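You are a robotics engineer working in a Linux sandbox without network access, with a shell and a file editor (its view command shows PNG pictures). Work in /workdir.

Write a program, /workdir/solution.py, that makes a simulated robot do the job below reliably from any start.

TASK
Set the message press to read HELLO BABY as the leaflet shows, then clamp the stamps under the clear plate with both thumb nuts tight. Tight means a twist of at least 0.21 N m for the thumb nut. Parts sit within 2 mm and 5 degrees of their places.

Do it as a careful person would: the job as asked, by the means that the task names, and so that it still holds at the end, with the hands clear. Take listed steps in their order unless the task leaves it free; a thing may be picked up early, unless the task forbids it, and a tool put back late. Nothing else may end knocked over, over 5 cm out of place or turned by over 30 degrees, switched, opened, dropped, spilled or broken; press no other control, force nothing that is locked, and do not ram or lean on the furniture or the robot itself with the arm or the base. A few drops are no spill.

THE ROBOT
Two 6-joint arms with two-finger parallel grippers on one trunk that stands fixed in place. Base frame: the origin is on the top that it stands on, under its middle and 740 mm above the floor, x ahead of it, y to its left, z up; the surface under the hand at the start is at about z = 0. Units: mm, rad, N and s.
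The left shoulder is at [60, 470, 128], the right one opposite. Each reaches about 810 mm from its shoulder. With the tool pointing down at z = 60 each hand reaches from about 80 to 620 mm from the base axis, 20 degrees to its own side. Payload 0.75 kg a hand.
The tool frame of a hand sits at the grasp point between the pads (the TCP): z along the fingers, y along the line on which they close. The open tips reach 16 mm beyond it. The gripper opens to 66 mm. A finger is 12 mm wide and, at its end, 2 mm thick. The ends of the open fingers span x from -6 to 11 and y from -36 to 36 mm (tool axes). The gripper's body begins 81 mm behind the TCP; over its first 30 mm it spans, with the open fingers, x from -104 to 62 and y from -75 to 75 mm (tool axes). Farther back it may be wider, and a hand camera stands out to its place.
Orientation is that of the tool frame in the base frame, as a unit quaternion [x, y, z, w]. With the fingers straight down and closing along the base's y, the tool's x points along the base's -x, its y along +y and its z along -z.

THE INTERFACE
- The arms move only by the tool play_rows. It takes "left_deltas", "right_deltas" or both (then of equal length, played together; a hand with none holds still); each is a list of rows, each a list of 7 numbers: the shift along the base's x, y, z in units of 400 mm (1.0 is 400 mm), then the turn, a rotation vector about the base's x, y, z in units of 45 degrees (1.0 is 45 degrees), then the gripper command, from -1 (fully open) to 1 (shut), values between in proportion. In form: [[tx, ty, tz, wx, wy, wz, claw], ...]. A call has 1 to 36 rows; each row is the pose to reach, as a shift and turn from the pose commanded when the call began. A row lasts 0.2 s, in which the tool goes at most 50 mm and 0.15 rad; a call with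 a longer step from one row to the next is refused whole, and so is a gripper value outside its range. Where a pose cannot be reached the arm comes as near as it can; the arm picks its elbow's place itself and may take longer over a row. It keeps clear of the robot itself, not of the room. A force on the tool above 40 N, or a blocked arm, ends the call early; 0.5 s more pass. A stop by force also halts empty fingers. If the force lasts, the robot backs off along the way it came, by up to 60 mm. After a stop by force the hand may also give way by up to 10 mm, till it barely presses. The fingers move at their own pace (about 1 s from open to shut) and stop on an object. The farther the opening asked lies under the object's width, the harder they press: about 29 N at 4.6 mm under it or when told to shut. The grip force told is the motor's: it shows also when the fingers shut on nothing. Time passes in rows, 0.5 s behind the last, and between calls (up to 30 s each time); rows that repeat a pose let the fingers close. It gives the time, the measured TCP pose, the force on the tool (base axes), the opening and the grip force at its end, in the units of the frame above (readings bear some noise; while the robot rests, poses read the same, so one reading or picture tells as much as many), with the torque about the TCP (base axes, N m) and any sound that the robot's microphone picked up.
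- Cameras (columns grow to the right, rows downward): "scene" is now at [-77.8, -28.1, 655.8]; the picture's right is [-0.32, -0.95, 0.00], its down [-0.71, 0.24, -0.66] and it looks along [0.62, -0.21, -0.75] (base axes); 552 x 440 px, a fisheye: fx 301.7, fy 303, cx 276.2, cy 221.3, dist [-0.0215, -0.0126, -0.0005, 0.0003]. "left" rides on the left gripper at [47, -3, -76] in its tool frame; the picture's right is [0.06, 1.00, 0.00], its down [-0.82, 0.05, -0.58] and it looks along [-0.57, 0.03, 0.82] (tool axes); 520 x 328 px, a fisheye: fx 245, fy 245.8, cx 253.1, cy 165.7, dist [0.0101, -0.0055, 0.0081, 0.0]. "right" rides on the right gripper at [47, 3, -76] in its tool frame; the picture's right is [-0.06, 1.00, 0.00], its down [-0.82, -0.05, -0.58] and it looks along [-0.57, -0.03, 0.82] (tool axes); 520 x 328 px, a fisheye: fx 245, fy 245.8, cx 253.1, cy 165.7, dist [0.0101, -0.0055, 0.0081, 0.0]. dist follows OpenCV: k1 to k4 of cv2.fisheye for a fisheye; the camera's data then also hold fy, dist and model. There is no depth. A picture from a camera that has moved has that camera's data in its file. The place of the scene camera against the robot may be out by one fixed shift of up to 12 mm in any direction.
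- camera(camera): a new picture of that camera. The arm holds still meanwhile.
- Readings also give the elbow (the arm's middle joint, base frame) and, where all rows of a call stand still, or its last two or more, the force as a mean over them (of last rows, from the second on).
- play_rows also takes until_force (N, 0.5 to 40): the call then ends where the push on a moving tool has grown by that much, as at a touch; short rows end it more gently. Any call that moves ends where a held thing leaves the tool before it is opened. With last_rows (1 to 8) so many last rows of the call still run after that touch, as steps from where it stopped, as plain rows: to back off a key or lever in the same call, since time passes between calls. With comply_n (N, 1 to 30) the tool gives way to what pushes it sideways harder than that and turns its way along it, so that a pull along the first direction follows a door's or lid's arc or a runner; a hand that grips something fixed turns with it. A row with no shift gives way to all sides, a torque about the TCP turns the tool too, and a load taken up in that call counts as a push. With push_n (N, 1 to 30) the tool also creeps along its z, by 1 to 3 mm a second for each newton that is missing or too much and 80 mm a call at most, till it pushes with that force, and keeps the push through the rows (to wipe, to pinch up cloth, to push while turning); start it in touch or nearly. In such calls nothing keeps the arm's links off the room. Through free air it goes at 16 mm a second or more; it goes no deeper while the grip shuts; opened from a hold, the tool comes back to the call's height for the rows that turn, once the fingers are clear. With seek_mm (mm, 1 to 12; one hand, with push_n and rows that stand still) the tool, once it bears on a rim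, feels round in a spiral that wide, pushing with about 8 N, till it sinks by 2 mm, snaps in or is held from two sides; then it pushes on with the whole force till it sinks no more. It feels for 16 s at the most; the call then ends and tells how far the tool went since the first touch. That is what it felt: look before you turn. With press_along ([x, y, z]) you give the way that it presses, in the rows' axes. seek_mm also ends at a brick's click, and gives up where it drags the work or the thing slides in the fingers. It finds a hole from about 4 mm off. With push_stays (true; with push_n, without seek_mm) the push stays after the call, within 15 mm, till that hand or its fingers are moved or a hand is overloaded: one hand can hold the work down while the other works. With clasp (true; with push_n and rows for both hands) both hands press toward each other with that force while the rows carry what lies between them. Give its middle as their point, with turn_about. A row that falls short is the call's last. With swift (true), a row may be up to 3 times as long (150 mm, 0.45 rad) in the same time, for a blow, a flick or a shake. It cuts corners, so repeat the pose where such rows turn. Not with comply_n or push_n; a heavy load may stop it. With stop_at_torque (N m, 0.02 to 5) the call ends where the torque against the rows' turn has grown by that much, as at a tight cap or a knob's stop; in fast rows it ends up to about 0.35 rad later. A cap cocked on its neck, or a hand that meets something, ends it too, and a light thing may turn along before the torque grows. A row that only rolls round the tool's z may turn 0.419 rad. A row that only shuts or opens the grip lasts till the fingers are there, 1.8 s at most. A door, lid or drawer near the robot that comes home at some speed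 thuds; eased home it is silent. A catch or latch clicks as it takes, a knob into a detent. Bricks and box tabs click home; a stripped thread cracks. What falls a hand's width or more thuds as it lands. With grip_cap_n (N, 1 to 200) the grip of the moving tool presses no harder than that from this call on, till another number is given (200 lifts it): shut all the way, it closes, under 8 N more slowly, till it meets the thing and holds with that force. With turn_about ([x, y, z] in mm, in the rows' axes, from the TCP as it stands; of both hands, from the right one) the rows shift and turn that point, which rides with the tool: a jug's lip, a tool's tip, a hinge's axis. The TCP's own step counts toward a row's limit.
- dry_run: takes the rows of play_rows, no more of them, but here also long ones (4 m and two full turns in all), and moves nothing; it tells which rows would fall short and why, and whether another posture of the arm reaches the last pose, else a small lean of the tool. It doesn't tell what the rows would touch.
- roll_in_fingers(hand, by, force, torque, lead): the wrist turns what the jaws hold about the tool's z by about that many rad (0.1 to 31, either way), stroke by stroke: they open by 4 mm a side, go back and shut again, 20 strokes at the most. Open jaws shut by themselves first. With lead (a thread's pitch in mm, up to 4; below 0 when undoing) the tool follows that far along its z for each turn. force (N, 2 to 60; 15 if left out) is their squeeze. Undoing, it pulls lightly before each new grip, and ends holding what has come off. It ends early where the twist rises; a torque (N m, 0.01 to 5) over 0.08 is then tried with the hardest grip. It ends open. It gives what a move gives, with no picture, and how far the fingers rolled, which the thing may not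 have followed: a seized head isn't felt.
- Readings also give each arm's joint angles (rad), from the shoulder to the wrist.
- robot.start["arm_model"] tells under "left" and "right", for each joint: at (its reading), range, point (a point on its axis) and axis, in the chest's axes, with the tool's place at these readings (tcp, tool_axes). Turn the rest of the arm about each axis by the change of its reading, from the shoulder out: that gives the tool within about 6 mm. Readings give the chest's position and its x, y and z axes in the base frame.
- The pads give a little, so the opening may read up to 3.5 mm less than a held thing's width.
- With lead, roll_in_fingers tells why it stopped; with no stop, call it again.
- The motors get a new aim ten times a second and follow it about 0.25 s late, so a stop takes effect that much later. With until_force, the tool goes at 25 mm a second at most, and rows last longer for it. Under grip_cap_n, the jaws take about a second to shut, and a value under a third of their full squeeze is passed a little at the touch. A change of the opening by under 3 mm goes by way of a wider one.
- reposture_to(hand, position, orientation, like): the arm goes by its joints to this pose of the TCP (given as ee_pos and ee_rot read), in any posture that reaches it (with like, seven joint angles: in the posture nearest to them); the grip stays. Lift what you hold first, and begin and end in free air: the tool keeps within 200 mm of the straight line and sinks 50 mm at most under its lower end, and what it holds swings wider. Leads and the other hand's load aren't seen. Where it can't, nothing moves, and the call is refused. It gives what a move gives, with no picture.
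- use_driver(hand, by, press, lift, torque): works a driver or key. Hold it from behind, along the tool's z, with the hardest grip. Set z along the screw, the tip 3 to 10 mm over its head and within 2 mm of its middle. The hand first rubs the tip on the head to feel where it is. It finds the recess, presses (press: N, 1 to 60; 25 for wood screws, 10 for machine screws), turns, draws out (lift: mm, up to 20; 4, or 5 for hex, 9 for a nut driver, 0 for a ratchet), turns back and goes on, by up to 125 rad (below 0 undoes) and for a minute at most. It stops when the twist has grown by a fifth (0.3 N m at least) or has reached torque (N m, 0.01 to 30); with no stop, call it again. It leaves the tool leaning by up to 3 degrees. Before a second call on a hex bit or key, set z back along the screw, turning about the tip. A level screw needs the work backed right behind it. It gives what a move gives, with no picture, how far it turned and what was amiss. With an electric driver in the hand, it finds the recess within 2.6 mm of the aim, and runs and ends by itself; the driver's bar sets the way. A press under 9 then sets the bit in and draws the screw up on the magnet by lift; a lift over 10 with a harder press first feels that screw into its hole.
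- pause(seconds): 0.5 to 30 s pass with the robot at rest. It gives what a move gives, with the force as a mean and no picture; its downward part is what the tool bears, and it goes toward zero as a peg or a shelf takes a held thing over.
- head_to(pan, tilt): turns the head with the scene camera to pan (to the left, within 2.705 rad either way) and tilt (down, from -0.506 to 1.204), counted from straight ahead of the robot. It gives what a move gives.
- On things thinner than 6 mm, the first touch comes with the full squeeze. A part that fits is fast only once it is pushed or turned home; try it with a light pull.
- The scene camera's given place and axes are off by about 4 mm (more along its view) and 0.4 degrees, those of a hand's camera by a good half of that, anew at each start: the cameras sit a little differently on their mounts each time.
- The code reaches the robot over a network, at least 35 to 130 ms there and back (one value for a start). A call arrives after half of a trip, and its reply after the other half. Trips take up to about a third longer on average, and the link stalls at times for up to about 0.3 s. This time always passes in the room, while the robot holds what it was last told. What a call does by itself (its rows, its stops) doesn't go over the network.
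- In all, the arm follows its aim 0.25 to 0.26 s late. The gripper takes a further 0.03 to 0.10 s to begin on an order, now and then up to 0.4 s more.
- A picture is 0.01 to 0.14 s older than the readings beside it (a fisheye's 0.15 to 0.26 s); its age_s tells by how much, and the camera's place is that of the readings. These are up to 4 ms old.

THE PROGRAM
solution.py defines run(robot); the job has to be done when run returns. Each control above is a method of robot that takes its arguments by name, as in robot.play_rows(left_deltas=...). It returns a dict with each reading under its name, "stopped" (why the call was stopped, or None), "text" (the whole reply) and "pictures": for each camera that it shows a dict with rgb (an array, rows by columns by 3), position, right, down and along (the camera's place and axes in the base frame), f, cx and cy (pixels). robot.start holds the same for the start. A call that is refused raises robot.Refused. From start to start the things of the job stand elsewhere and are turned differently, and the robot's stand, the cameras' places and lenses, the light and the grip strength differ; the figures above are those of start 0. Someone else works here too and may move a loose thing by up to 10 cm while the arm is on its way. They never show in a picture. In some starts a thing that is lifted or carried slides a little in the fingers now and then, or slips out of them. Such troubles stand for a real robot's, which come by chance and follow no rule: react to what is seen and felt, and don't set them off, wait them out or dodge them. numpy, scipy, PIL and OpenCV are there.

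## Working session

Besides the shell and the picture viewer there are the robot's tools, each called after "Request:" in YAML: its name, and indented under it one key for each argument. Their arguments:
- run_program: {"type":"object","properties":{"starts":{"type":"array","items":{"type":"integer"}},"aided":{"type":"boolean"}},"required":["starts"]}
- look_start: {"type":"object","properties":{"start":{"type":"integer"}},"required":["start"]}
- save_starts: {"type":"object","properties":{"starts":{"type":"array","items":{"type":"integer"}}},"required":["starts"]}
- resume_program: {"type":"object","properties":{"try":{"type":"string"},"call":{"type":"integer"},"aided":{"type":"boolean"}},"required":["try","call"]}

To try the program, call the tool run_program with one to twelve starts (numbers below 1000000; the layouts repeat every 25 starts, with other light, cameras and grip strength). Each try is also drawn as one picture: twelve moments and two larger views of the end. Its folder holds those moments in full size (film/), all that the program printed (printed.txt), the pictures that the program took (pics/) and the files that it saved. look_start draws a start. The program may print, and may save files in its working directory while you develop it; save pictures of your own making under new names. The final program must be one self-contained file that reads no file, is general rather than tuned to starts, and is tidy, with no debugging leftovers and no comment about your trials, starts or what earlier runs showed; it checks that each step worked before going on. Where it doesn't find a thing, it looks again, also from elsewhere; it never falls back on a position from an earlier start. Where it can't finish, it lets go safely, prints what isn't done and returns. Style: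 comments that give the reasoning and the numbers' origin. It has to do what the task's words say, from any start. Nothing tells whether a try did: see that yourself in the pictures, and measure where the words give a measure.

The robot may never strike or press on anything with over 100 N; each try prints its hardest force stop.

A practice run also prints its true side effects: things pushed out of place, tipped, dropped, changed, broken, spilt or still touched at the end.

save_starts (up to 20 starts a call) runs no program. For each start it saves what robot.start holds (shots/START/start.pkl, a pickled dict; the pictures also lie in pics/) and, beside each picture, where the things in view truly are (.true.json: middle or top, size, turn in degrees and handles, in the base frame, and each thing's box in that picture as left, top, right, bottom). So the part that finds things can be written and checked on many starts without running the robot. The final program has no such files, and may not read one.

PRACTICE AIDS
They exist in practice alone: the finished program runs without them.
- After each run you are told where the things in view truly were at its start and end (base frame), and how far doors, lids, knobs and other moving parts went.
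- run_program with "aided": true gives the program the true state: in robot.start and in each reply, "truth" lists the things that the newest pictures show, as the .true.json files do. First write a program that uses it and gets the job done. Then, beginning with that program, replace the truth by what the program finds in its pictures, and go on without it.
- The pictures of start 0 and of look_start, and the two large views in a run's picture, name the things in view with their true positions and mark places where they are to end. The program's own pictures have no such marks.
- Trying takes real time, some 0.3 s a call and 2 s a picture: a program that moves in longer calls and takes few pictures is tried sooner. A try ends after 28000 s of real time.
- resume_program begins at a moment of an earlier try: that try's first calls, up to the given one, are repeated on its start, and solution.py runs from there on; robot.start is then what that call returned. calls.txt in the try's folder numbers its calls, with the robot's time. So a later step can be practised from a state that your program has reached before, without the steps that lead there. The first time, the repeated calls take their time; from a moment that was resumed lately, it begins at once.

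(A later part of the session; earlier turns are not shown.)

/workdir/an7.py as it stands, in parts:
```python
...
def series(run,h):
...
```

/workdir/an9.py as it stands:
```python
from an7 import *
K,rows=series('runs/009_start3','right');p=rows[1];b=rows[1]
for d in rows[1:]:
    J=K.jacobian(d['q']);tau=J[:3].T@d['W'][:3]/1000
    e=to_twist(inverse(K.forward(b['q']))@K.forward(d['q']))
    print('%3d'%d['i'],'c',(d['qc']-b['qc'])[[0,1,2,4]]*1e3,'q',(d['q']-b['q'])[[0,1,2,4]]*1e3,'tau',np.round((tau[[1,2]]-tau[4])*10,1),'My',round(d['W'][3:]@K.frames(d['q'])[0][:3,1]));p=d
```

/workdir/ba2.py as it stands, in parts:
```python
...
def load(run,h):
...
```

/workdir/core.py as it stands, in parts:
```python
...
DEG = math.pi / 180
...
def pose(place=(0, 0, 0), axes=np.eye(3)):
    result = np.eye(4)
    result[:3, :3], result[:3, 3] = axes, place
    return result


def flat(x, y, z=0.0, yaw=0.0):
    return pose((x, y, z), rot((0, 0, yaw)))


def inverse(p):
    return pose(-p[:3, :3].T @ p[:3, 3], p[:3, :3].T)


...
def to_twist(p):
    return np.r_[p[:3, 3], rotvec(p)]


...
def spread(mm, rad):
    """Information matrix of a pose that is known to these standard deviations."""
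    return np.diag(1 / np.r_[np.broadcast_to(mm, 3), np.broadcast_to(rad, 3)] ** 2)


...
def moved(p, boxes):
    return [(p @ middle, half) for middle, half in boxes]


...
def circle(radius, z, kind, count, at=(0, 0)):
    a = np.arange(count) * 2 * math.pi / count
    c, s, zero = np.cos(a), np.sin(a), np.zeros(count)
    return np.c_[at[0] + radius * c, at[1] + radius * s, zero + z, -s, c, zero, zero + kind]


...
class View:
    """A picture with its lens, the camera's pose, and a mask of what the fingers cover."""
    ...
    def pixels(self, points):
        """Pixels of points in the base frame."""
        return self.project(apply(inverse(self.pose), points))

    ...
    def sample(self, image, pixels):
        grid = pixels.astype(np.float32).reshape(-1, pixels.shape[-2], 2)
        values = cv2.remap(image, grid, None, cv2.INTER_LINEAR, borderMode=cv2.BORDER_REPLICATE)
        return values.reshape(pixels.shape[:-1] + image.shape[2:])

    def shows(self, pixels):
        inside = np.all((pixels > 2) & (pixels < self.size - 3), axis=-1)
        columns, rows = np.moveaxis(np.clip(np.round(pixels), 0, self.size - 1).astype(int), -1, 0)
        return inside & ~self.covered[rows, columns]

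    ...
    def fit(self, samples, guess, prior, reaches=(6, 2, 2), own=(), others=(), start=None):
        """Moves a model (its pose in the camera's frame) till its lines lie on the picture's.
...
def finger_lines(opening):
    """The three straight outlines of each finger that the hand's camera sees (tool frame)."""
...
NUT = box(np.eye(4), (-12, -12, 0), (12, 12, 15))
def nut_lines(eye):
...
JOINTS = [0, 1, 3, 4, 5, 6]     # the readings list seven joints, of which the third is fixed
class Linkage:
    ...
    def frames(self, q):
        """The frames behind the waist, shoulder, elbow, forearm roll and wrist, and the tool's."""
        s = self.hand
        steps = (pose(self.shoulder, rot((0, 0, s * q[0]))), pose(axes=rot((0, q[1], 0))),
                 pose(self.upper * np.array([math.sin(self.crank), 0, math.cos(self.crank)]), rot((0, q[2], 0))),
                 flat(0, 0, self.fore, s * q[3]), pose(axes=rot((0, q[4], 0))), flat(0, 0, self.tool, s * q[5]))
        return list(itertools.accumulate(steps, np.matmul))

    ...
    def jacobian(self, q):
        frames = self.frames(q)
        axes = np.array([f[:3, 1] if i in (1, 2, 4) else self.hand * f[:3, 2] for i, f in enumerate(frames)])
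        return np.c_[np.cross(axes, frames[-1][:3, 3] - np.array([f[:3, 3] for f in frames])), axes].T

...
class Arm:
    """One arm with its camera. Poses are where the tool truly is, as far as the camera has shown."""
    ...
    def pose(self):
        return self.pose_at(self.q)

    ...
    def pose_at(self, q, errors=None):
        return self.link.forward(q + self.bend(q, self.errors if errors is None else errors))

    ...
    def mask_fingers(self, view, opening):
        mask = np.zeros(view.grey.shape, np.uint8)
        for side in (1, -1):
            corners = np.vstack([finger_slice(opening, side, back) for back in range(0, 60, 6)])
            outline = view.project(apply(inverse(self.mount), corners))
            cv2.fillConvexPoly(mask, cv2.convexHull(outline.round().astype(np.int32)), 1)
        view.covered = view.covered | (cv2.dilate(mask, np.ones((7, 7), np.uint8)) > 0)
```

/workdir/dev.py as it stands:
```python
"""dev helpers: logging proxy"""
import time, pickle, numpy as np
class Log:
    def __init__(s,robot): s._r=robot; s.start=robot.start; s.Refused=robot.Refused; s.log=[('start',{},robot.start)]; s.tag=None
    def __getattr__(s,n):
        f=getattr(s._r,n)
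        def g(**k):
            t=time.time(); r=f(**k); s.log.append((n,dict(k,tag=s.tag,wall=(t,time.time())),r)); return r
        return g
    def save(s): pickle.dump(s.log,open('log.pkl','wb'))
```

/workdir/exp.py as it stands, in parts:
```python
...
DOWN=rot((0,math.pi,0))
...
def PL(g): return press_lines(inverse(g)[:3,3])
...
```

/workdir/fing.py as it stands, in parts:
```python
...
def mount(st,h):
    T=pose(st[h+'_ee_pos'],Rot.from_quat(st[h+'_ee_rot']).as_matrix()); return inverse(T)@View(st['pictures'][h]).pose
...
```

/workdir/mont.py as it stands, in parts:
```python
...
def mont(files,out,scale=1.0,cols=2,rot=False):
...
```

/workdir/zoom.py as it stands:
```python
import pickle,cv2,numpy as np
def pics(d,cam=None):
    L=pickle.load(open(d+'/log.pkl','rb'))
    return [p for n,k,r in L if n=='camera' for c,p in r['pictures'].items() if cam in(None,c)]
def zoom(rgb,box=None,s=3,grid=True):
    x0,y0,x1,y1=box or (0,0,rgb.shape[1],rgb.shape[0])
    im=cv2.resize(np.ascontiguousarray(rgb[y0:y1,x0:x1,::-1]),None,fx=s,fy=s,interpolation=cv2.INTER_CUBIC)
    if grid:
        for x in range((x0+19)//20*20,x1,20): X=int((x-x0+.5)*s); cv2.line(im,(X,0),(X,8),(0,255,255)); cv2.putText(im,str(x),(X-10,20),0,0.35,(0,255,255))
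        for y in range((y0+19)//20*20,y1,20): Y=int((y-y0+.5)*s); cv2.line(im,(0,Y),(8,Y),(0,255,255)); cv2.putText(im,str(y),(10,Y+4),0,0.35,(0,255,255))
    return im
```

```bash
cd /workdir; export OMP_NUM_THREADS=1; sed -i "s/    X=from_twist(np.mean(\[\(.*\)\],0))/    X=from_twist(np.mean([\1] or [np.zeros(6)],0))/" an7.py; python an9.py | head -93| cut -c1-200
```

```text
  3 c [0. 0. 0. 0.] q [0. 0. 0. 0.] tau [-6.3 -8. ] My 13
  4 c [-0.   2.2 -3.7  4.5] q [0. 4. 2. 0.] tau [-11.   -3.8] My -65
  5 c [-0.   4.5 -7.4  8.9] q [0. 9. 0. 7.] tau [-11.7   5.8] My -71
  6 c [ -0.    6.7 -11.1  13.4] q [2. 9. 0. 7.] tau [-11.5   6. ] My -97
  7 c [ -0.    9.  -14.9  17.9] q [ 2.  9.  0. 10.] tau [-9.   3.4] My -67
  8 c [ -0.   11.3 -18.6  22.3] q [ 2.  9.  0. 10.] tau [-8.6  0.1] My -41
  9 c [ -0.   13.5 -22.4  26.8] q [ 2. 16. -5. 26.] tau [-10.4  11.9] My -71
 10 c [ -0.   15.8 -26.1  31.3] q [ 2. 16. -9. 28.] tau [-9.5 11.3] My -112
 11 c [ -0.   18.1 -29.9  35.8] q [  2.  18. -10.  30.] tau [-10.4  10. ] My -80
 12 c [ -0.   20.4 -33.7  40.3] q [  2.  23. -17.  37.] tau [-9.  10.6] My -16
 13 c [ -0.   22.7 -37.5  44.7] q [  2.  23. -19.  37.] tau [-10.8  10.8] My -57
 14 c [ -0.   25.  -41.2  49.2] q [  2.  28. -28.  49.] tau [-9.3 11.7] My -99
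 15 c [ -0.   27.3 -45.   53.7] q [  2.  30. -30.  49.] tau [-7.9  4.6] My 9
 16 c [ -0.   29.7 -48.9  58.2] q [  2.  30. -31.  54.] tau [-11.7  11.4] My -106
 17 c [ -0.   32.  -52.7  62.7] q [  4.  32. -31.  54.] tau [-8.9  9.4] My -45
 18 c [ -0.   29.7 -48.9  58.2] q [  4.  32. -33.  54.] tau [-10.2   7.6] My -41
 19 c [ -0.   27.3 -45.   53.7] q [  4.  32. -33.  54.] tau [-9.  7.] My -35
 20 c [ -0.   25.  -41.2  49.2] q [  4.  32. -33.  54.] tau [-8.5  6.5] My -61
 21 c [ -0.   22.7 -37.5  44.7] q [  4.  32. -35.  51.] tau [-5.4 -0.6] My 47
 22 c [ -0.   20.4 -33.7  40.3] q [  4.  32. -35.  47.] tau [-5.7 -0.7] My 71
 23 c [ -0.   18.1 -29.9  35.8] q [  4.  32. -33.  40.] tau [ 0.7 -7.5] My 63
 24 c [ -0.   15.8 -26.1  31.3] q [  4.  32. -33.  37.] tau [ 2.6 -7.9] My 61
 25 c [ -0.   13.5 -22.4  26.8] q [  4.  32. -28.  31.] tau [ 5.2 -5.8] My 61
 26 c [ -0.   11.3 -18.6  22.3] q [  4.  32. -28.  31.] tau [ 4.1 -5.5] My 78
 27 c [ -0.    9.  -14.9  17.9] q [  4.  32. -28.  31.] tau [ 4.7 -4.1] My 45
 28 c [ -0.    6.7 -11.1  13.4] q [  4.  32. -17.  16.] tau [12.7 -8. ] My 100
 29 c [-0.   4.5 -7.4  8.9] q [  4.  30. -16.  16.] tau [11.5 -8.5] My 58
 30 c [-0.   2.2 -3.7  4.5] q [  4.  30. -14.   9.] tau [15.5 -8.1] My 95
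 31 c [0. 0. 0. 0.] q [  5.  30. -12.   9.] tau [14.5 -8.3] My 98
 32 c [-0.   2.6 -4.3  1.7] q [  5.  30. -12.   9.] tau [14.4 -6.8] My 80
 33 c [-0.   5.3 -8.6  3.4] q [  5.  28. -10.   9.] tau [14.1 -2.6] My -52
 34 c [ -0.    7.9 -13.    5.1] q [  5.  28. -10.   9.] tau [13.  -2.2] My -7
 35 c [ -0.   10.5 -17.3   6.8] q [  5.  28. -10.   9.] tau [7.4 0.6] My 0
 36 c [ -0.   13.2 -21.7   8.5] q [  5.  28. -12.  10.] tau [ 3. 10.] My -76
 37 c [ -0.   15.9 -26.1  10.3] q [  5.  28. -16.  14.] tau [ 1.1 12.7] My -84
 38 c [ -0.   18.5 -30.5  12. ] q [  5.  28. -19.  16.] tau [-2.6 11.7] My -61
 39 c [ -0.   21.2 -35.   13.8] q [  5.  28. -23.  16.] tau [-6.5 11.1] My -46
 40 c [ -0.   23.9 -39.4  15.6] q [  5.  28. -28.  21.] tau [-6.1 12.3] My -97
 41 c [ -0.   26.6 -43.9  17.3] q [  4.  28. -30.  21.] tau [-11.3  10.6] My -59
 42 c [ -0.   29.3 -48.4  19.1] q [  4.  34. -40.  24.] tau [-11.9  10.6] My -74
 43 c [ -0.   32.  -52.9  20.9] q [  4.  37. -44.  26.] tau [-9.6 11.5] My -52
 44 c [ -0.   34.7 -57.4  22.7] q [  4.  39. -47.  26.] tau [-10.3  11.6] My -65
 45 c [ -0.   37.4 -62.   24.6] q [  4.  42. -50.  28.] tau [-9.3 12.1] My -65
 46 c [ -0.   40.2 -66.6  26.4] q [  4.  46. -57.  31.] tau [-12.4  10.5] My -26
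 47 c [ -0.   42.9 -71.2  28.2] q [  4.  46. -57.  31.] tau [-9.9 10.3] My -58
 48 c [ -0.   40.2 -66.6  26.4] q [  4.  46. -59.  31.] tau [-10.3   8.8] My -58
 49 c [ -0.   37.4 -62.   24.6] q [  4.  48. -59.  31.] tau [-11.    6.2] My 7
 50 c [ -0.   34.7 -57.4  22.7] q [  4.  48. -59.  28.] tau [-3.3 -6.7] My 87
 51 c [ -0.   32.  -52.9  20.9] q [  4.  48. -57.  26.] tau [ 1.7 -7.6] My 82
 52 c [ -0.   29.3 -48.4  19.1] q [  4.  46. -56.  26.] tau [ 2.7 -6. ] My 22
 53 c [ -0.   26.6 -43.9  17.3] q [  4.  46. -49.  23.] tau [ 7.3 -8.2] My 50
 54 c [ -0.   23.9 -39.4  15.6] q [  4.  46. -42.  21.] tau [11.4 -8.9] My 54
 55 c [ -0.   21.2 -35.   13.8] q [  4.  46. -40.  21.] tau [11.3 -8. ] My 78
 56 c [ -0.   18.5 -30.5  12. ] q [  4.  46. -37.  19.] tau [16.  -8.1] My 82
 57 c [ -0.   15.9 -26.1  10.3] q [  4.  44. -30.  17.] tau [19.2 -8. ] My 72
 58 c [ -0.   13.2 -21.7   8.5] q [  4.  42. -26.  16.] tau [21.  -7.3] My 82
 59 c [ -0.   10.5 -17.3   6.8] q [  4.  39. -23.  14.] tau [19.1 -8.1] My 84
 60 c [ -0.    7.9 -13.    5.1] q [  4.  37. -17.  10.] tau [18.3 -9. ] My 65
 61 c [-0.   5.3 -8.6  3.4] q [  4.  37. -17.  10.] tau [20.7 -6.9] My 54
 62 c [-0.   2.6 -4.3  1.7] q [  4.  34. -14.   9.] tau [18.5 -8.8] My 59
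 63 c [0. 0. 0. 0.] q [ 4. 28. -3.  5.] tau [18.6 -8.5] My 104
 64 c [ 0.   0.6  2.5 -3. ] q [ 4. 28. -3.  5.] tau [15.4 -6.2] My 61
 65 c [ 0.   1.1  4.9 -6. ] q [ 4. 28. -3.  3.] tau [12.3 -2.1] My 32
 66 c [ 0.   1.7  7.3 -9. ] q [ 5. 28. -3. -2.] tau [11.7 -7.9] My 54
 67 c [  0.    2.3   9.8 -12. ] q [ 5. 27. -2. -2.] tau [ 8.9 -8.4] My 45
 68 c [  0.    2.9  12.1 -15. ] q [ 5. 27.  4. -7.] tau [11.9 -8.3] My 104
 69 c [  0.    3.5  14.5 -18. ] q [  5.  27.   5. -10.] tau [ 8.3 -8.8] My 102
 70 c [  0.    4.1  16.9 -21. ] q [  5.  27.  12. -16.] tau [11.4 -8.3] My 45
 71 c [  0.    4.7  19.2 -24. ] q [  5.  27.  12. -16.] tau [10.4 -7.4] My 97
 72 c [  0.    5.3  21.6 -26.9] q [  5.  25.  19. -23.] tau [ 9.5 -8.7] My 58
 73 c [  0.    6.   23.9 -29.9] q [  5.  25.  19. -23.] tau [ 6.6 -6.3] My 71
 74 c [  0.    6.6  26.2 -32.9] q [  5.  25.  19. -26.] tau [ 4.5 -9.1] My 82
 75 c [  0.    7.3  28.5 -35.8] q [  5.  25.  23. -30.] tau [ 3.2 -8.9] My 63
 76 c [  0.    8.   30.8 -38.8] q [  5.  25.  23. -30.] tau [-0.5 -6.8] My 80
 77 c [  0.    8.7  33.  -41.7] q [  5.  25.  23. -33.] tau [ 0.3 -8.8] My 48
 78 c [  0.    9.4  35.3 -44.6] q [  5.  25.  28. -37.] tau [ 2.  -9.1] My 91
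 79 c [  0.   10.1  37.5 -47.6] q [  5.  25.  30. -38.] tau [ 0.1 -7.9] My 95
 80 c [  0.    9.4  35.3 -44.6] q [  5.  25.  30. -38.] tau [ 0.6 -4. ] My -56
 81 c [  0.    8.7  33.  -41.7] q [  5.  25.  30. -38.] tau [ 1.3 -2.7] My -95
 82 c [  0.    8.   30.8 -38.8] q [  5.  25.  30. -33.] tau [ 3.4 -0. ] My -134
 83 c [  0.    7.3  28.5 -35.8] q [  5.  25.  30. -33.] tau [4.6 1.1] My -97
 84 c [  0.    6.6  26.2 -32.9] q [  5.  25.  30. -28.] tau [6.3 7.9] My -74
 85 c [  0.    6.   23.9 -29.9] q [  5.  25.  30. -28.] tau [3.  5.5] My -54
 86 c [  0.    5.3  21.6 -26.9] q [  5.  23.  28. -23.] tau [ 5.2 10.2] My -54
 87 c [  0.    4.7  19.2 -24. ] q [  5.  23.  26. -17.] tau [ 4.8 11.8] My -17
 88 c [  0.    4.1  16.9 -21. ] q [  5.  23.  25. -16.] tau [ 6.  11.8] My -72
 89 c [  0.    3.5  14.5 -18. ] q [  5.  23.  25. -16.] tau [5.6 9.9] My -87
 90 c [  0.    2.9  12.1 -15. ] q [  5.  23.  21. -10.] tau [ 9.6 13.6] My -119
 91 c [  0.    2.3   9.8 -12. ] q [ 5. 23. 21. -9.] tau [ 7.9 10.9] My -74
 92 c [ 0.   1.7  7.3 -9. ] q [ 5. 23. 18. -5.] tau [10.7 13.3] My -89
 93 c [ 0.   1.1  4.9 -6. ] q [ 5. 23. 14. -2.] tau [10.3 12.6] My -128
 94 c [ 0.   0.6  2.5 -3. ] q [ 5. 23. 11.  2.] tau [ 9.8 12.5] My -82
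 95 c [0. 0. 0. 0.] q [ 5. 21.  9.  3.] tau [12.  13.1] My -89Exception ignored on flushing sys.stdout:
BrokenPipeError: [Errno 32] Broken pipe
```

```bash
cd /workdir; export OMP_NUM_THREADS=1; cat > an9.py <<'E'
from an7 import *
import matplotlib; matplotlib.use('Agg'); import matplotlib.pyplot as plt
K,rows=series('runs/009_start3','right');b=rows[1]
D=[];C=[]
for d in rows[1:]:
    J=K.jacobian(d['q']);tau=J[:3].T@d['W'][:3]/1000;my=d['W'][3:]@K.frames(d['q'])[0][:3,1]/1000
    t=np.array([0,tau[1]-tau[4]+my,tau[2]-tau[4]+my,0,my,0]);qa=d['q']-t/np.array([1,150,115,1,30,1])
    dq=qa-d['qc'];F0=K.frames(d['q'])[0][:3,:3];e=J@(dq*[0,1,1,0,1,0])
    D.append([e[:3]@F0[:,0],e[2],e[3:]@F0[:,1]*1e3]);e=J@(d['qc']-b['qc']);C.append([e[:3]@F0[:,0],e[2],e[3:]@F0[:,1]*1e3])
D=np.array(D);C=np.array(C);f,ax=plt.subplots(3,1,figsize=(14,9))
for i in range(3): ax[i].plot(C[:,i],'.-');ax[i].plot(C[:,i]+D[:,i]-D[:,i].mean(),'.-');ax[i].plot(D[:,i]-D[:,i].mean(),'.-');ax[i].grid()
plt.tight_layout();plt.savefig('v/a.png',dpi=80)
E
python an9.py
```

```text
Traceback (most recent call last):
  File "/workdir/an9.py", line 2, in <module>
    import matplotlib; matplotlib.use('Agg'); import matplotlib.pyplot as plt
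    ^^^^^^^^^^^^^^^^^
ModuleNotFoundError: No module named 'matplotlib'
```

```bash
cd /workdir; export OMP_NUM_THREADS=1; cat > plot.py <<'E'
import cv2,numpy as np
def plot(panels,out='v/a.png',W=1300,H=260):
    ims=[]
    for p in panels:
        im=np.full((H,W,3),255,np.uint8);lo=min(np.min(y) for y in p);hi=max(np.max(y) for y in p)+1e-9;n=max(len(y) for y in p)
        Y=lambda v:int(H-12-(v-lo)/(hi-lo)*(H-24));X=lambda i:int(45+i*(W-55)/max(n-1,1))
        st=10**np.floor(np.log10((hi-lo)/3));st*=1 if (hi-lo)/st<9 else 2 if (hi-lo)/st<18 else 5
        for v in np.arange(np.ceil(lo/st)*st,hi,st): cv2.line(im,(45,Y(v)),(W,Y(v)),(220,220,220));cv2.putText(im,'%.3g'%v,(0,Y(v)+4),0,.4,0)
        for i in range(0,n,10): cv2.putText(im,str(i),(X(i)-5,H-1),0,.35,0)
        for y,c in zip(p,((255,0,0),(0,0,255),(0,150,0),(0,0,0),(200,0,200),(0,180,180))):
            P=np.array([(X(i),Y(v)) for i,v in enumerate(y)]);cv2.polylines(im,[P],False,c,1,cv2.LINE_AA)
            for q in P: cv2.circle(im,tuple(map(int,q)),2,c,-1)
        ims.append(im)
    cv2.imwrite(out,np.vstack(ims))
E
sed -i '/matplotlib/d;/^for i in range(3): ax/d;/^plt/d;s/;f,ax=plt.*//' an9.py; cat >> an9.py <<'E'
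from plot import plot
D-=D.mean(0);plot([[C[:,i],C[:,i]+D[:,i],D[:,i]] for i in range(3)])
E
python an9.py
```

```text
(no output)
```

View /workdir/v/a.png

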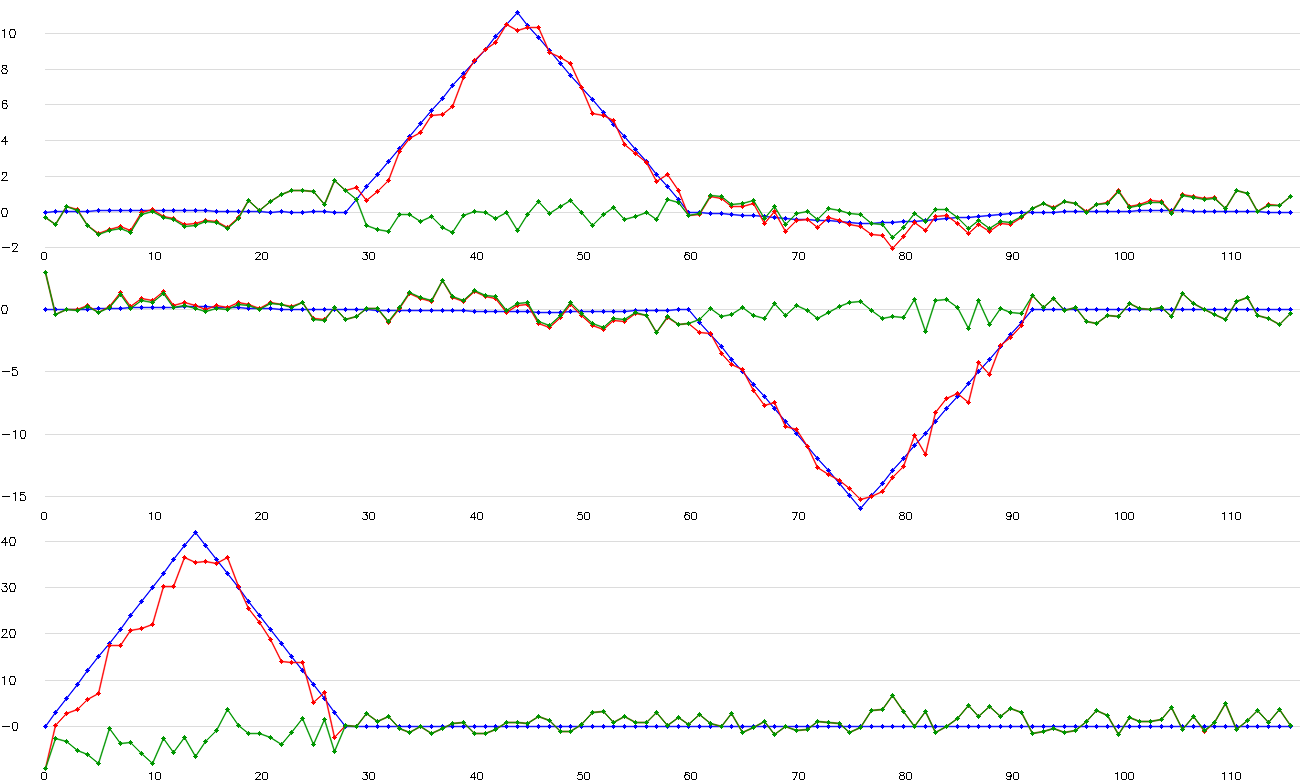

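```bash
cd /workdir; export OMP_NUM_THREADS=1; python - <<'E'
from zoom import *; from mont import mont
P=pics('runs/009_start53','right');Q=pics('runs/008_start28','left')
a=[zoom(P[7]['rgb'],(210,50,300,180),4,False),zoom(P[8]['rgb'],(210,50,300,180),4,False),zoom(P[10]['rgb'],(200,60,290,190),4,False),zoom(P[-1]['rgb'],(260,20,390,150),4,False),zoom(Q[-4]['rgb'],(70,60,160,190),4,False),zoom(Q[-3]['rgb'],(70,60,160,190),4,False),zoom(P[9]['rgb'],(210,50,320,180),4,False),zoom(P[10]['rgb'],(320,60,410,190),4,False)]
mont(a,'v/a.png',.8,4,True)
E
grep -h "truly" runs/008_start28/*.txt | head -2 | cut -c1-100; ls runs/008_start28
```

```text
calls.txt
film
film.png
log.pkl
pics
printed.txt
solution.py
```

View /workdir/v/a.png

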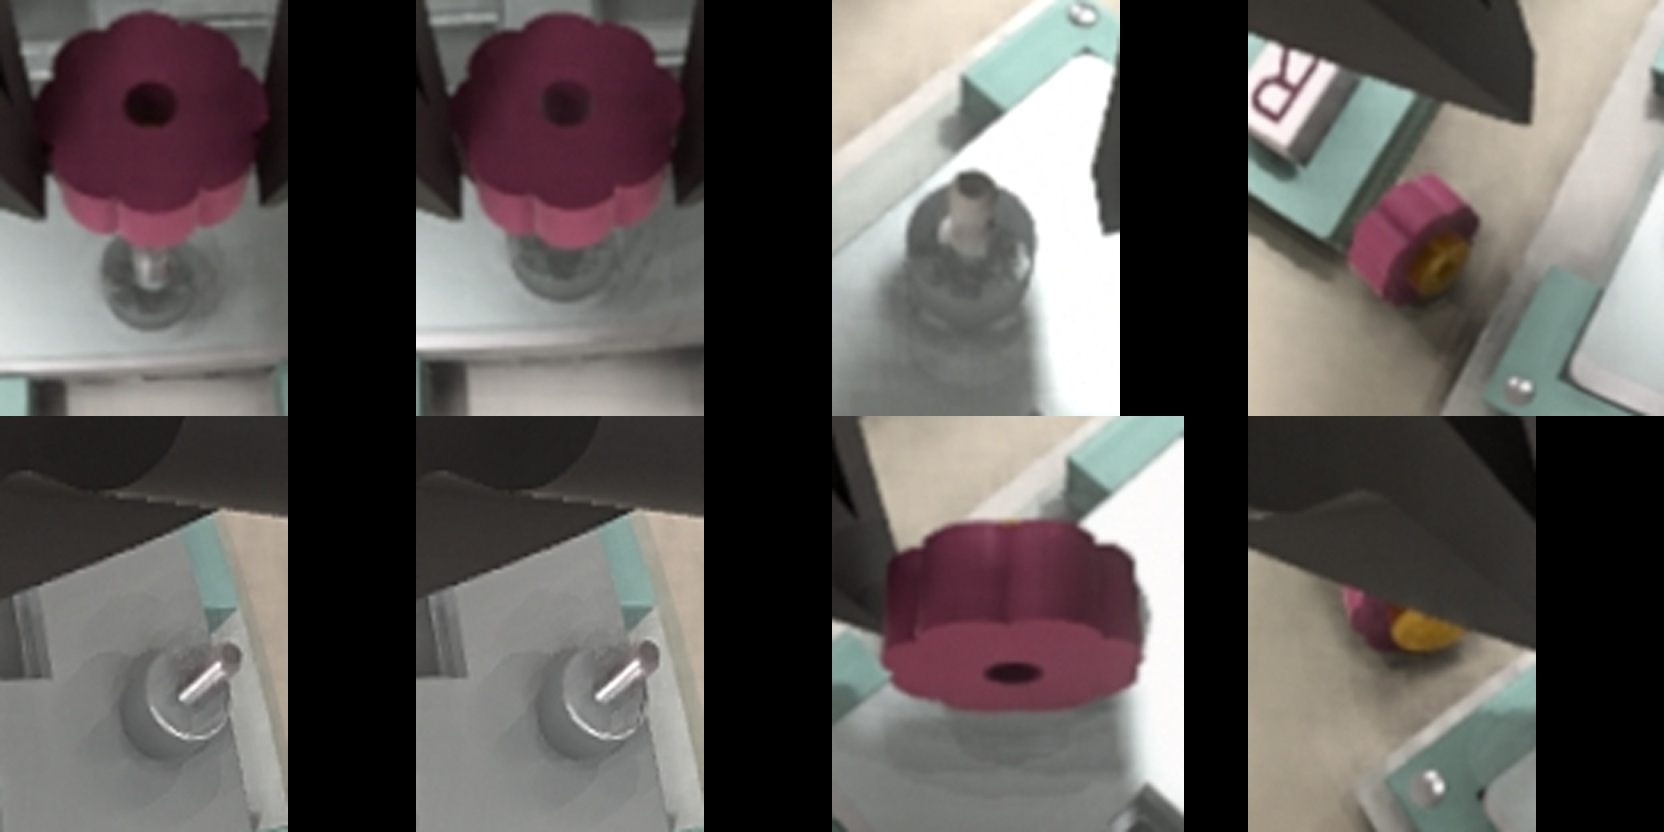

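```bash
cd /workdir; export OMP_NUM_THREADS=1; cat dims.py | head -60; cat > an10.py <<'E'
from exp import *; from zoom import pics; import pickle
M=[1,1,1,1e3,1e3,1e3]
class Fake:
    def __init__(s,st): s.start=st
def setup(run,h,err):
    L=pickle.load(open(run+'/log.pkl','rb'));arm=Arm(Fake(L[0][2]),h)
    v=View(L[0][2]['pictures'][h]);f=v.fit(finger_lines(arm.opening),inverse(arm.mount),spread(2.5,.004),(12,8,4,2,2));m0=arm.mount;arm.mount=inverse(f.pose)
    arm.errors=np.array(err)*1e-3;out=[]
    for n,k,r in L[1:]:
        if n!='camera': last=r;continue
        if h in r['pictures']:
            v=View(r['pictures'][h]);q=np.array(last[h+'_joint angles'])[JOINTS];v.pose=arm.pose_at(q)@arm.mount;arm.mask_fingers(v,last[h+'_grip_width']);out.append(v)
    return arm,out
def errs(run,k):
    import re
    l=[l for l in open(run+'/printed.txt') if l.startswith('4 0.')][k];b=re.findall(r'\[([^\]]*)\]',l)
    return [float(x) for x in b[1].split()],flat(*[float(x) for x in b[2].split()])
if __name__=='__main__':
  for run,idx in(('runs/009_start53',(7,8)),('runs/008_start28',range(-9,0))):
    e,P=errs(run,0);arm,V=setup(run,'right',e)
    for i in idx:
        v=V[i];g=inverse(v.pose)@P@flat(0,-84,47);g=inverse(arm.mount)@pose((1,0,21),DOWN)
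        fs=[v.fit(nut_lines(inverse(g)[:3,3]),g@flat(0,0,0,a*DEG),spread(3,(.04,.04,.1)),(10,4,2,2)) for a in(0,15,30)];f=max(fs,key=lambda f:f.quality)
        g=inverse(v.pose)@P;f2=v.fit(PL(g),g,spread(2,.008),others=moved(f.pose,[NUT]))
        N=inverse(f2.pose@flat(0,-84,0))@f.pose
        print(run,i,round(f.quality,2),round(f2.quality,2),'nut',N[:3,3],N[:2,2]*1e3,'inhand',(arm.mount@f.pose)[:3,3],'press',to_twist(inverse(P)@v.pose@f2.pose)[:3])
E
python an10.py
```

```text
from core import *
def optimise(model,g,names,obs,its=6,verbose=True):
    """obs: dicts v,P,g,prior,(others),(arg); model(g,eye,arg) -> samples (fixed count), visible mask, tags"""
    g=dict(g)
    for it in range(its):
        A=np.eye(len(names))*.3;b=np.zeros(len(names));Q=[];R={}
        for d in obs:
            v=d['v'];eye=inverse(d['P'])[:3,3];S,ok,tag=model(g,eye,d.get('arg'))
            dS=[(model({**g,k:g[k]+.01},eye,d.get('arg'))[0][:,:3]-S[:,:3])/.01 for k in names];pr=d['prior'];oth=d.get('others',())
            f=v.fit(S[ok],d['g'],pr,(6,2,2) if it<2 else (2,2),start=d['P'],others=oth);d['P']=f.pose;Q.append(f.quality)
            X=apply(f.pose,S[:,:3]);ok=ok&v.shows(v.project(X))&~hidden(X,oth)
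            if ok.sum()<6: continue
            at,n,o,a=v.answers(placed(f.pose,S[ok]),3 if it<its/2 else 2);sh,w=nearest_peaks(a,o);J=v.slopes(f.pose,S[ok,:3],n)
            Jg=np.array([(J[:,:3]*x[ok]).sum(1) for x in dS]).T;W=w/(1+(sh/(1.2 if it<its/2 else .6))**2)
            H=np.linalg.inv(J.T@(J*W[:,None])+pr);B=Jg.T@(J*W[:,None])
            A+=Jg.T@(Jg*W[:,None])-B@H@B.T;b+=Jg.T@(W*sh)-B@H@(J.T@(W*sh)-pr@to_twist(inverse(d['g'])@f.pose))
            for k in set(tag[ok]): R.setdefault(k,[]).extend((w*np.exp(-.5*(sh/.8)**2))[tag[ok]==k])
        for k,x in zip(names,np.linalg.solve(A,b)): g[k]+=x
        if verbose and it in(0,its-2,its-1): print({k:round(float(g[k]),2) for k in names},np.round(np.mean(Q),2),{int(k):float(np.mean(R[k]).round(2)) for k in R})
    return g
def cat(parts):
    return np.vstack([p for p,_ in parts]),np.concatenate([np.broadcast_to(o,len(p)) for p,o in parts]),np.concatenate([np.full(len(p),i) for i,(p,_) in enumerate(parts)])
def facing(S,eye):
    r=unit(eye-S[:,:3]);return r[:,0]*S[:,4]-r[:,1]*S[:,3]
def draw(v,P,S,s=4,m=15):
    u=v.project(apply(P,S[:,:3]));x0,y0=np.maximum(u.min(0).astype(int)-m,0);x1,y1=u.max(0).astype(int)+m
    im=cv2.resize(np.ascontiguousarray(v.rgb[y0:y1,x0:x1,::-1]).astype(np.uint8),None,fx=s,fy=s,interpolation=cv2.INTER_CUBIC)
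    for p in (u-(x0,y0)+.5)*s: cv2.circle(im,tuple(int(x) for x in p),1,(0,255,255),-1)
    return im[::-1,::-1].copy()
runs/009_start53 7 0.96 0.63 nut [ 0.33  0.74 74.9 ] [-14.67  17.62] inhand [-0.37 -0.22 20.  ] press [ 0.29 -0.08 -0.11]
runs/009_start53 8 0.92 0.63 nut [ 0.78  1.6  51.11] [-9.9  38.14] inhand [-0.12 -0.14 19.95] press [ 0.36 -0.07 -0.82]
runs/008_start28 -9 0.96 0.57 nut [-0.62  1.78 74.41] [ 1.32 27.5 ] inhand [ 5.35  0.02 23.16] press [-0.55 -1.4  -0.22]
runs/008_start28 -8 0.95 0.54 nut [ 0.4  -0.5  56.15] [ 2.49 30.04] inhand [ 5.41  0.07 23.13] press [-0.75 -0.55  0.57]
runs/008_start28 -7 0.95 0.55 nut [-0.12 -0.1  50.28] [-0.76 27.16] inhand [ 5.31  0.04 23.2 ] press [-0.67 -1.14 -1.97]
runs/008_start28 -6 0.96 0.56 nut [-0.05 -0.97 47.09] [-5.87  8.9 ] inhand [ 5.11 -0.03 23.24] press [-0.8  -0.58 -0.24]
runs/008_start28 -5 0.95 0.56 nut [-0.01 -0.91 47.08] [-5.37  7.49] inhand [ 5.1  -0.02 23.25] press [-0.72 -0.42 -0.79]
runs/008_start28 -4 0.27 0.73 nut [ 1.08  1.32 36.56] [-3.06 21.5 ] inhand [-0.04 -0.7  19.09] press [-0.43 -0.48  0.25]
runs/008_start28 -3 0.27 0.73 nut [ 0.55  0.93 35.82] [16.32 23.97] inhand [-1.38 -2.66 20.05] press [-0.42 -0.98 -0.3 ]
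runs/008_start28 -2 0.25 0.81 nut [-0.47  1.28 35.92] [32.15 22.55] inhand [-4.28  0.47 20.52] press [-0.44 -0.31 -0.36]
runs/008_start28 -1 0.11 0.68 nut [ 0.93  7.6  34.26] [44.69 -6.23] inhand [ 0.13  2.02 21.98] press [-0.46 -0.7   0.64]
```

```bash
cd /workdir; export OMP_NUM_THREADS=1; cat lst.py; python - <<'E'
import json,glob,numpy as np
for s in range(25):
    T={}
    for f in glob.glob(f'shots/{s}/pics/*.true.json'):
        d=json.load(open(f));d=d if isinstance(d,list) else d.get('things',d.get('truth'))
        for t in d: T[(t['name'],tuple(t['centre']))]=t
    if s==0: print(list(T.values())[0],set(k[0] for k in T))
    L=[t for t in T.values() if t['name']=='leaflet'];P=[t for t in T.values() if 'press' in t['name']][0]
    if not L: print(s,P['centre'],'no leaflet');continue
    L=L[0];a=np.radians(L['yaw']);R=np.array([[np.cos(a),np.sin(a)],[-np.sin(a),np.cos(a)]])
    near=sorted([(np.hypot(*np.maximum(np.abs(R@(np.array(t['centre'][:2])-L['centre'][:2]))-(210,96),0)).round(),t['name'][:8]) for t in T.values() if 'stamp' in t['name'] or 'nut' in t['name'] or 'plate' in t['name']])[:2]
    print(s,P['centre'][:2],np.array(L['centre'][:2])-P['centre'][:2],L['yaw'],L.get('size'),[(float(a),b) for a,b in near])
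E
python - <<'E'
from zoom import *; from mont import mont
P=pics('runs/006_start3');print(len(P))
mont([np.ascontiguousarray(p['rgb'][...,::-1]) for p in P[:30:2]],'v/a.png',0.6,5,True)
E
```

```text
import json,sys,pickle
for s in map(int,sys.argv[1:]):
    T={}
    for c in ['scene','left','right']:
        for t in json.load(open(f'shots/{s}/pics/000_{c}.true.json'))['things']:
            T[(t['name'],tuple(t['centre']))]=t
    st=pickle.load(open(f'shots/{s}/start.pkl','rb'))
    print('==',s,st['head pan, tilt'],st['pictures']['scene']['position'],st['chest position'])
    print('  '+'; '.join(f"{t['name'].replace('letter ','').replace(' stamp','')} {int(t['centre'][0])},{int(t['centre'][1])},{int(t['centre'][2])} y{int(t['yaw'])}"+(f" TILT{t['tilt']}" if t['tilt'] else '') for k,t in sorted(T.items())))
{'name': 'letter b stamp', 'centre': [380.0, 38.0, 11.0], 'size': [22.0, 26.0, 22.0], 'yaw': -23.0, 'tilt': 0, 'foot_top_z': [0.0, 22.0], 'box': [174, 88, 201, 113]} {'letter b stamp', 'thumb nut', 'press frame', 'letter a stamp', 'letter e stamp', 'letter h stamp', 'letter l stamp', 'clamp plate', 'letter r stamp', 'letter v stamp', 'letter f stamp', 'letter o stamp', 'letter y stamp'}
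0 [295.0, -130.0, 28.0] no leaflet
1 [295.0, -130.0, 28.0] no leaflet
53Traceback (most recent call last):
  File "<stdin>", line 8, in <module>
IndexError: list index out of range
```

View /workdir/v/a.png

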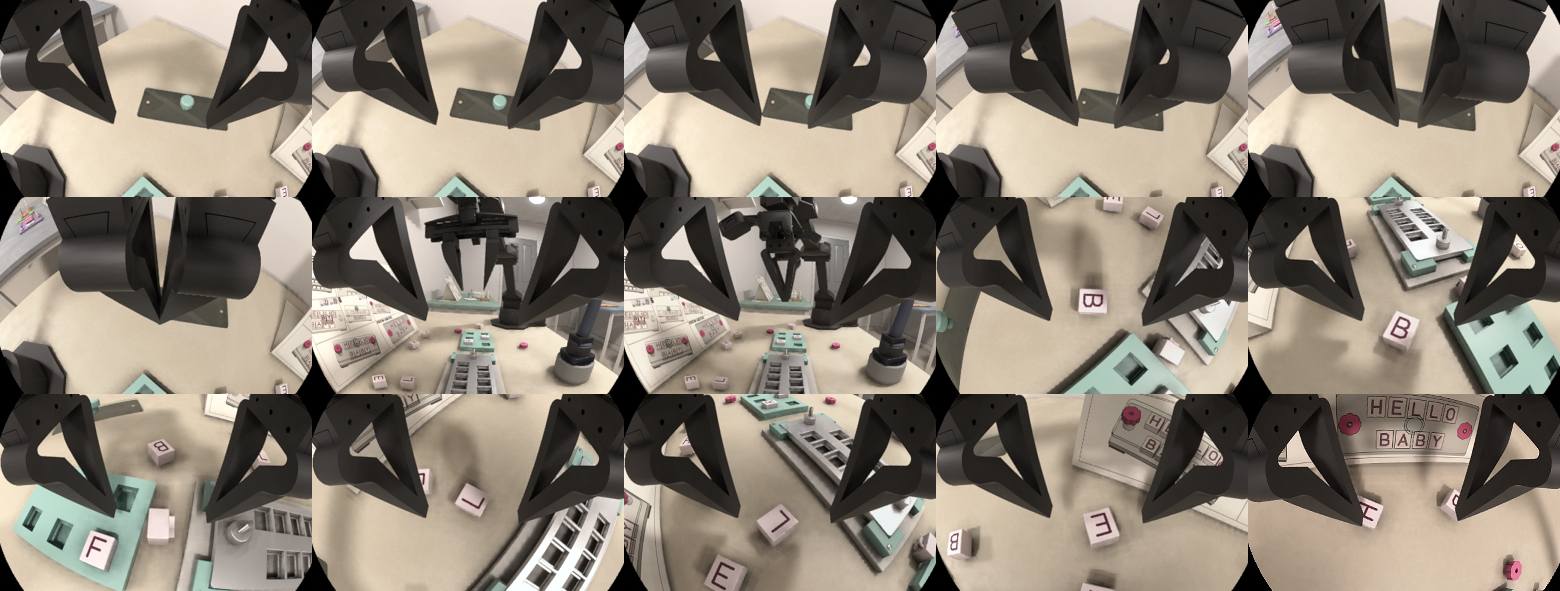

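```bash
cd /workdir; export OMP_NUM_THREADS=1; cat > top.py <<'E'
from core import *; import pickle,json
def shot(s): return pickle.load(open(f'/workdir/shots/{s}/start.pkl','rb'))
def things(s):
    T={}
    for c in ['scene','left','right']:
        for t in json.load(open(f'/workdir/shots/{s}/pics/000_{c}.true.json'))['things']: T[(t['name'],tuple(t['centre']))]=t
    return list(T.values())
def top(v,z=0,res=3):
    x,y=np.meshgrid(np.arange(800,-150,-res),np.arange(600,-600,-res),indexing='ij')
    u=v.pixels(np.stack([x,y,x*0+z],-1).astype(float));return v.sample(v.rgb,u)*v.shows(u)[...,None]
if __name__=='__main__':
    from mont import mont
    mont([top(View(shot(s)['pictures']['scene']))[...,::-1].astype(np.uint8) for s in (1,2,4,5,6,8,9,10,12,13,17,20)],'v/a.png',1,4)
    for s in range(40):
        T=things(s);L=[t for t in T if t['name']=='leaflet'];P=[t for t in T if 'press' in t['name']]
        if L and P: print(s,P[0]['centre'][:2],np.array(L[0]['centre'][:2])-P[0]['centre'][:2],L[0]['yaw'],L[0]['size'])
E
python top.py
```

```text
5 [195.0, 20.0] [352.  -5.] -91.0 [420.0, 193.0, 265.0]
8 [245.0, -80.0] [323. -69.] -96.0 [420.0, 193.0, 265.0]
9 [245.0, -30.0] [343.  56.] -95.0 [420.0, 193.0, 265.0]
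12 [295.0, -130.0] [337.  75.] -89.0 [420.0, 193.0, 265.0]
15 [295.0, -130.0] [332. -46.] -91.0 [420.0, 193.0, 265.0]
16 [195.0, 70.0] [315.   8.] -96.0 [420.0, 193.0, 265.0]
17 [245.0, 20.0] [323. -23.] -89.0 [420.0, 193.0, 265.0]
21 [245.0, 120.0] [340. -56.] -90.0 [420.0, 193.0, 265.0]
25 [295.0, -130.0] [345. -40.] -85.0 [420.0, 193.0, 265.0]
33 [245.0, -80.0] [323. -69.] -96.0 [420.0, 193.0, 265.0]
34 [245.0, -30.0] [343.  56.] -95.0 [420.0, 193.0, 265.0]
36 [195.0, 20.0] [355. -99.] -90.0 [420.0, 193.0, 265.0]
37 [295.0, -130.0] [337.  75.] -89.0 [420.0, 193.0, 265.0]
38 [295.0, -30.0] [295. -95.] -91.0 [420.0, 193.0, 265.0]
```

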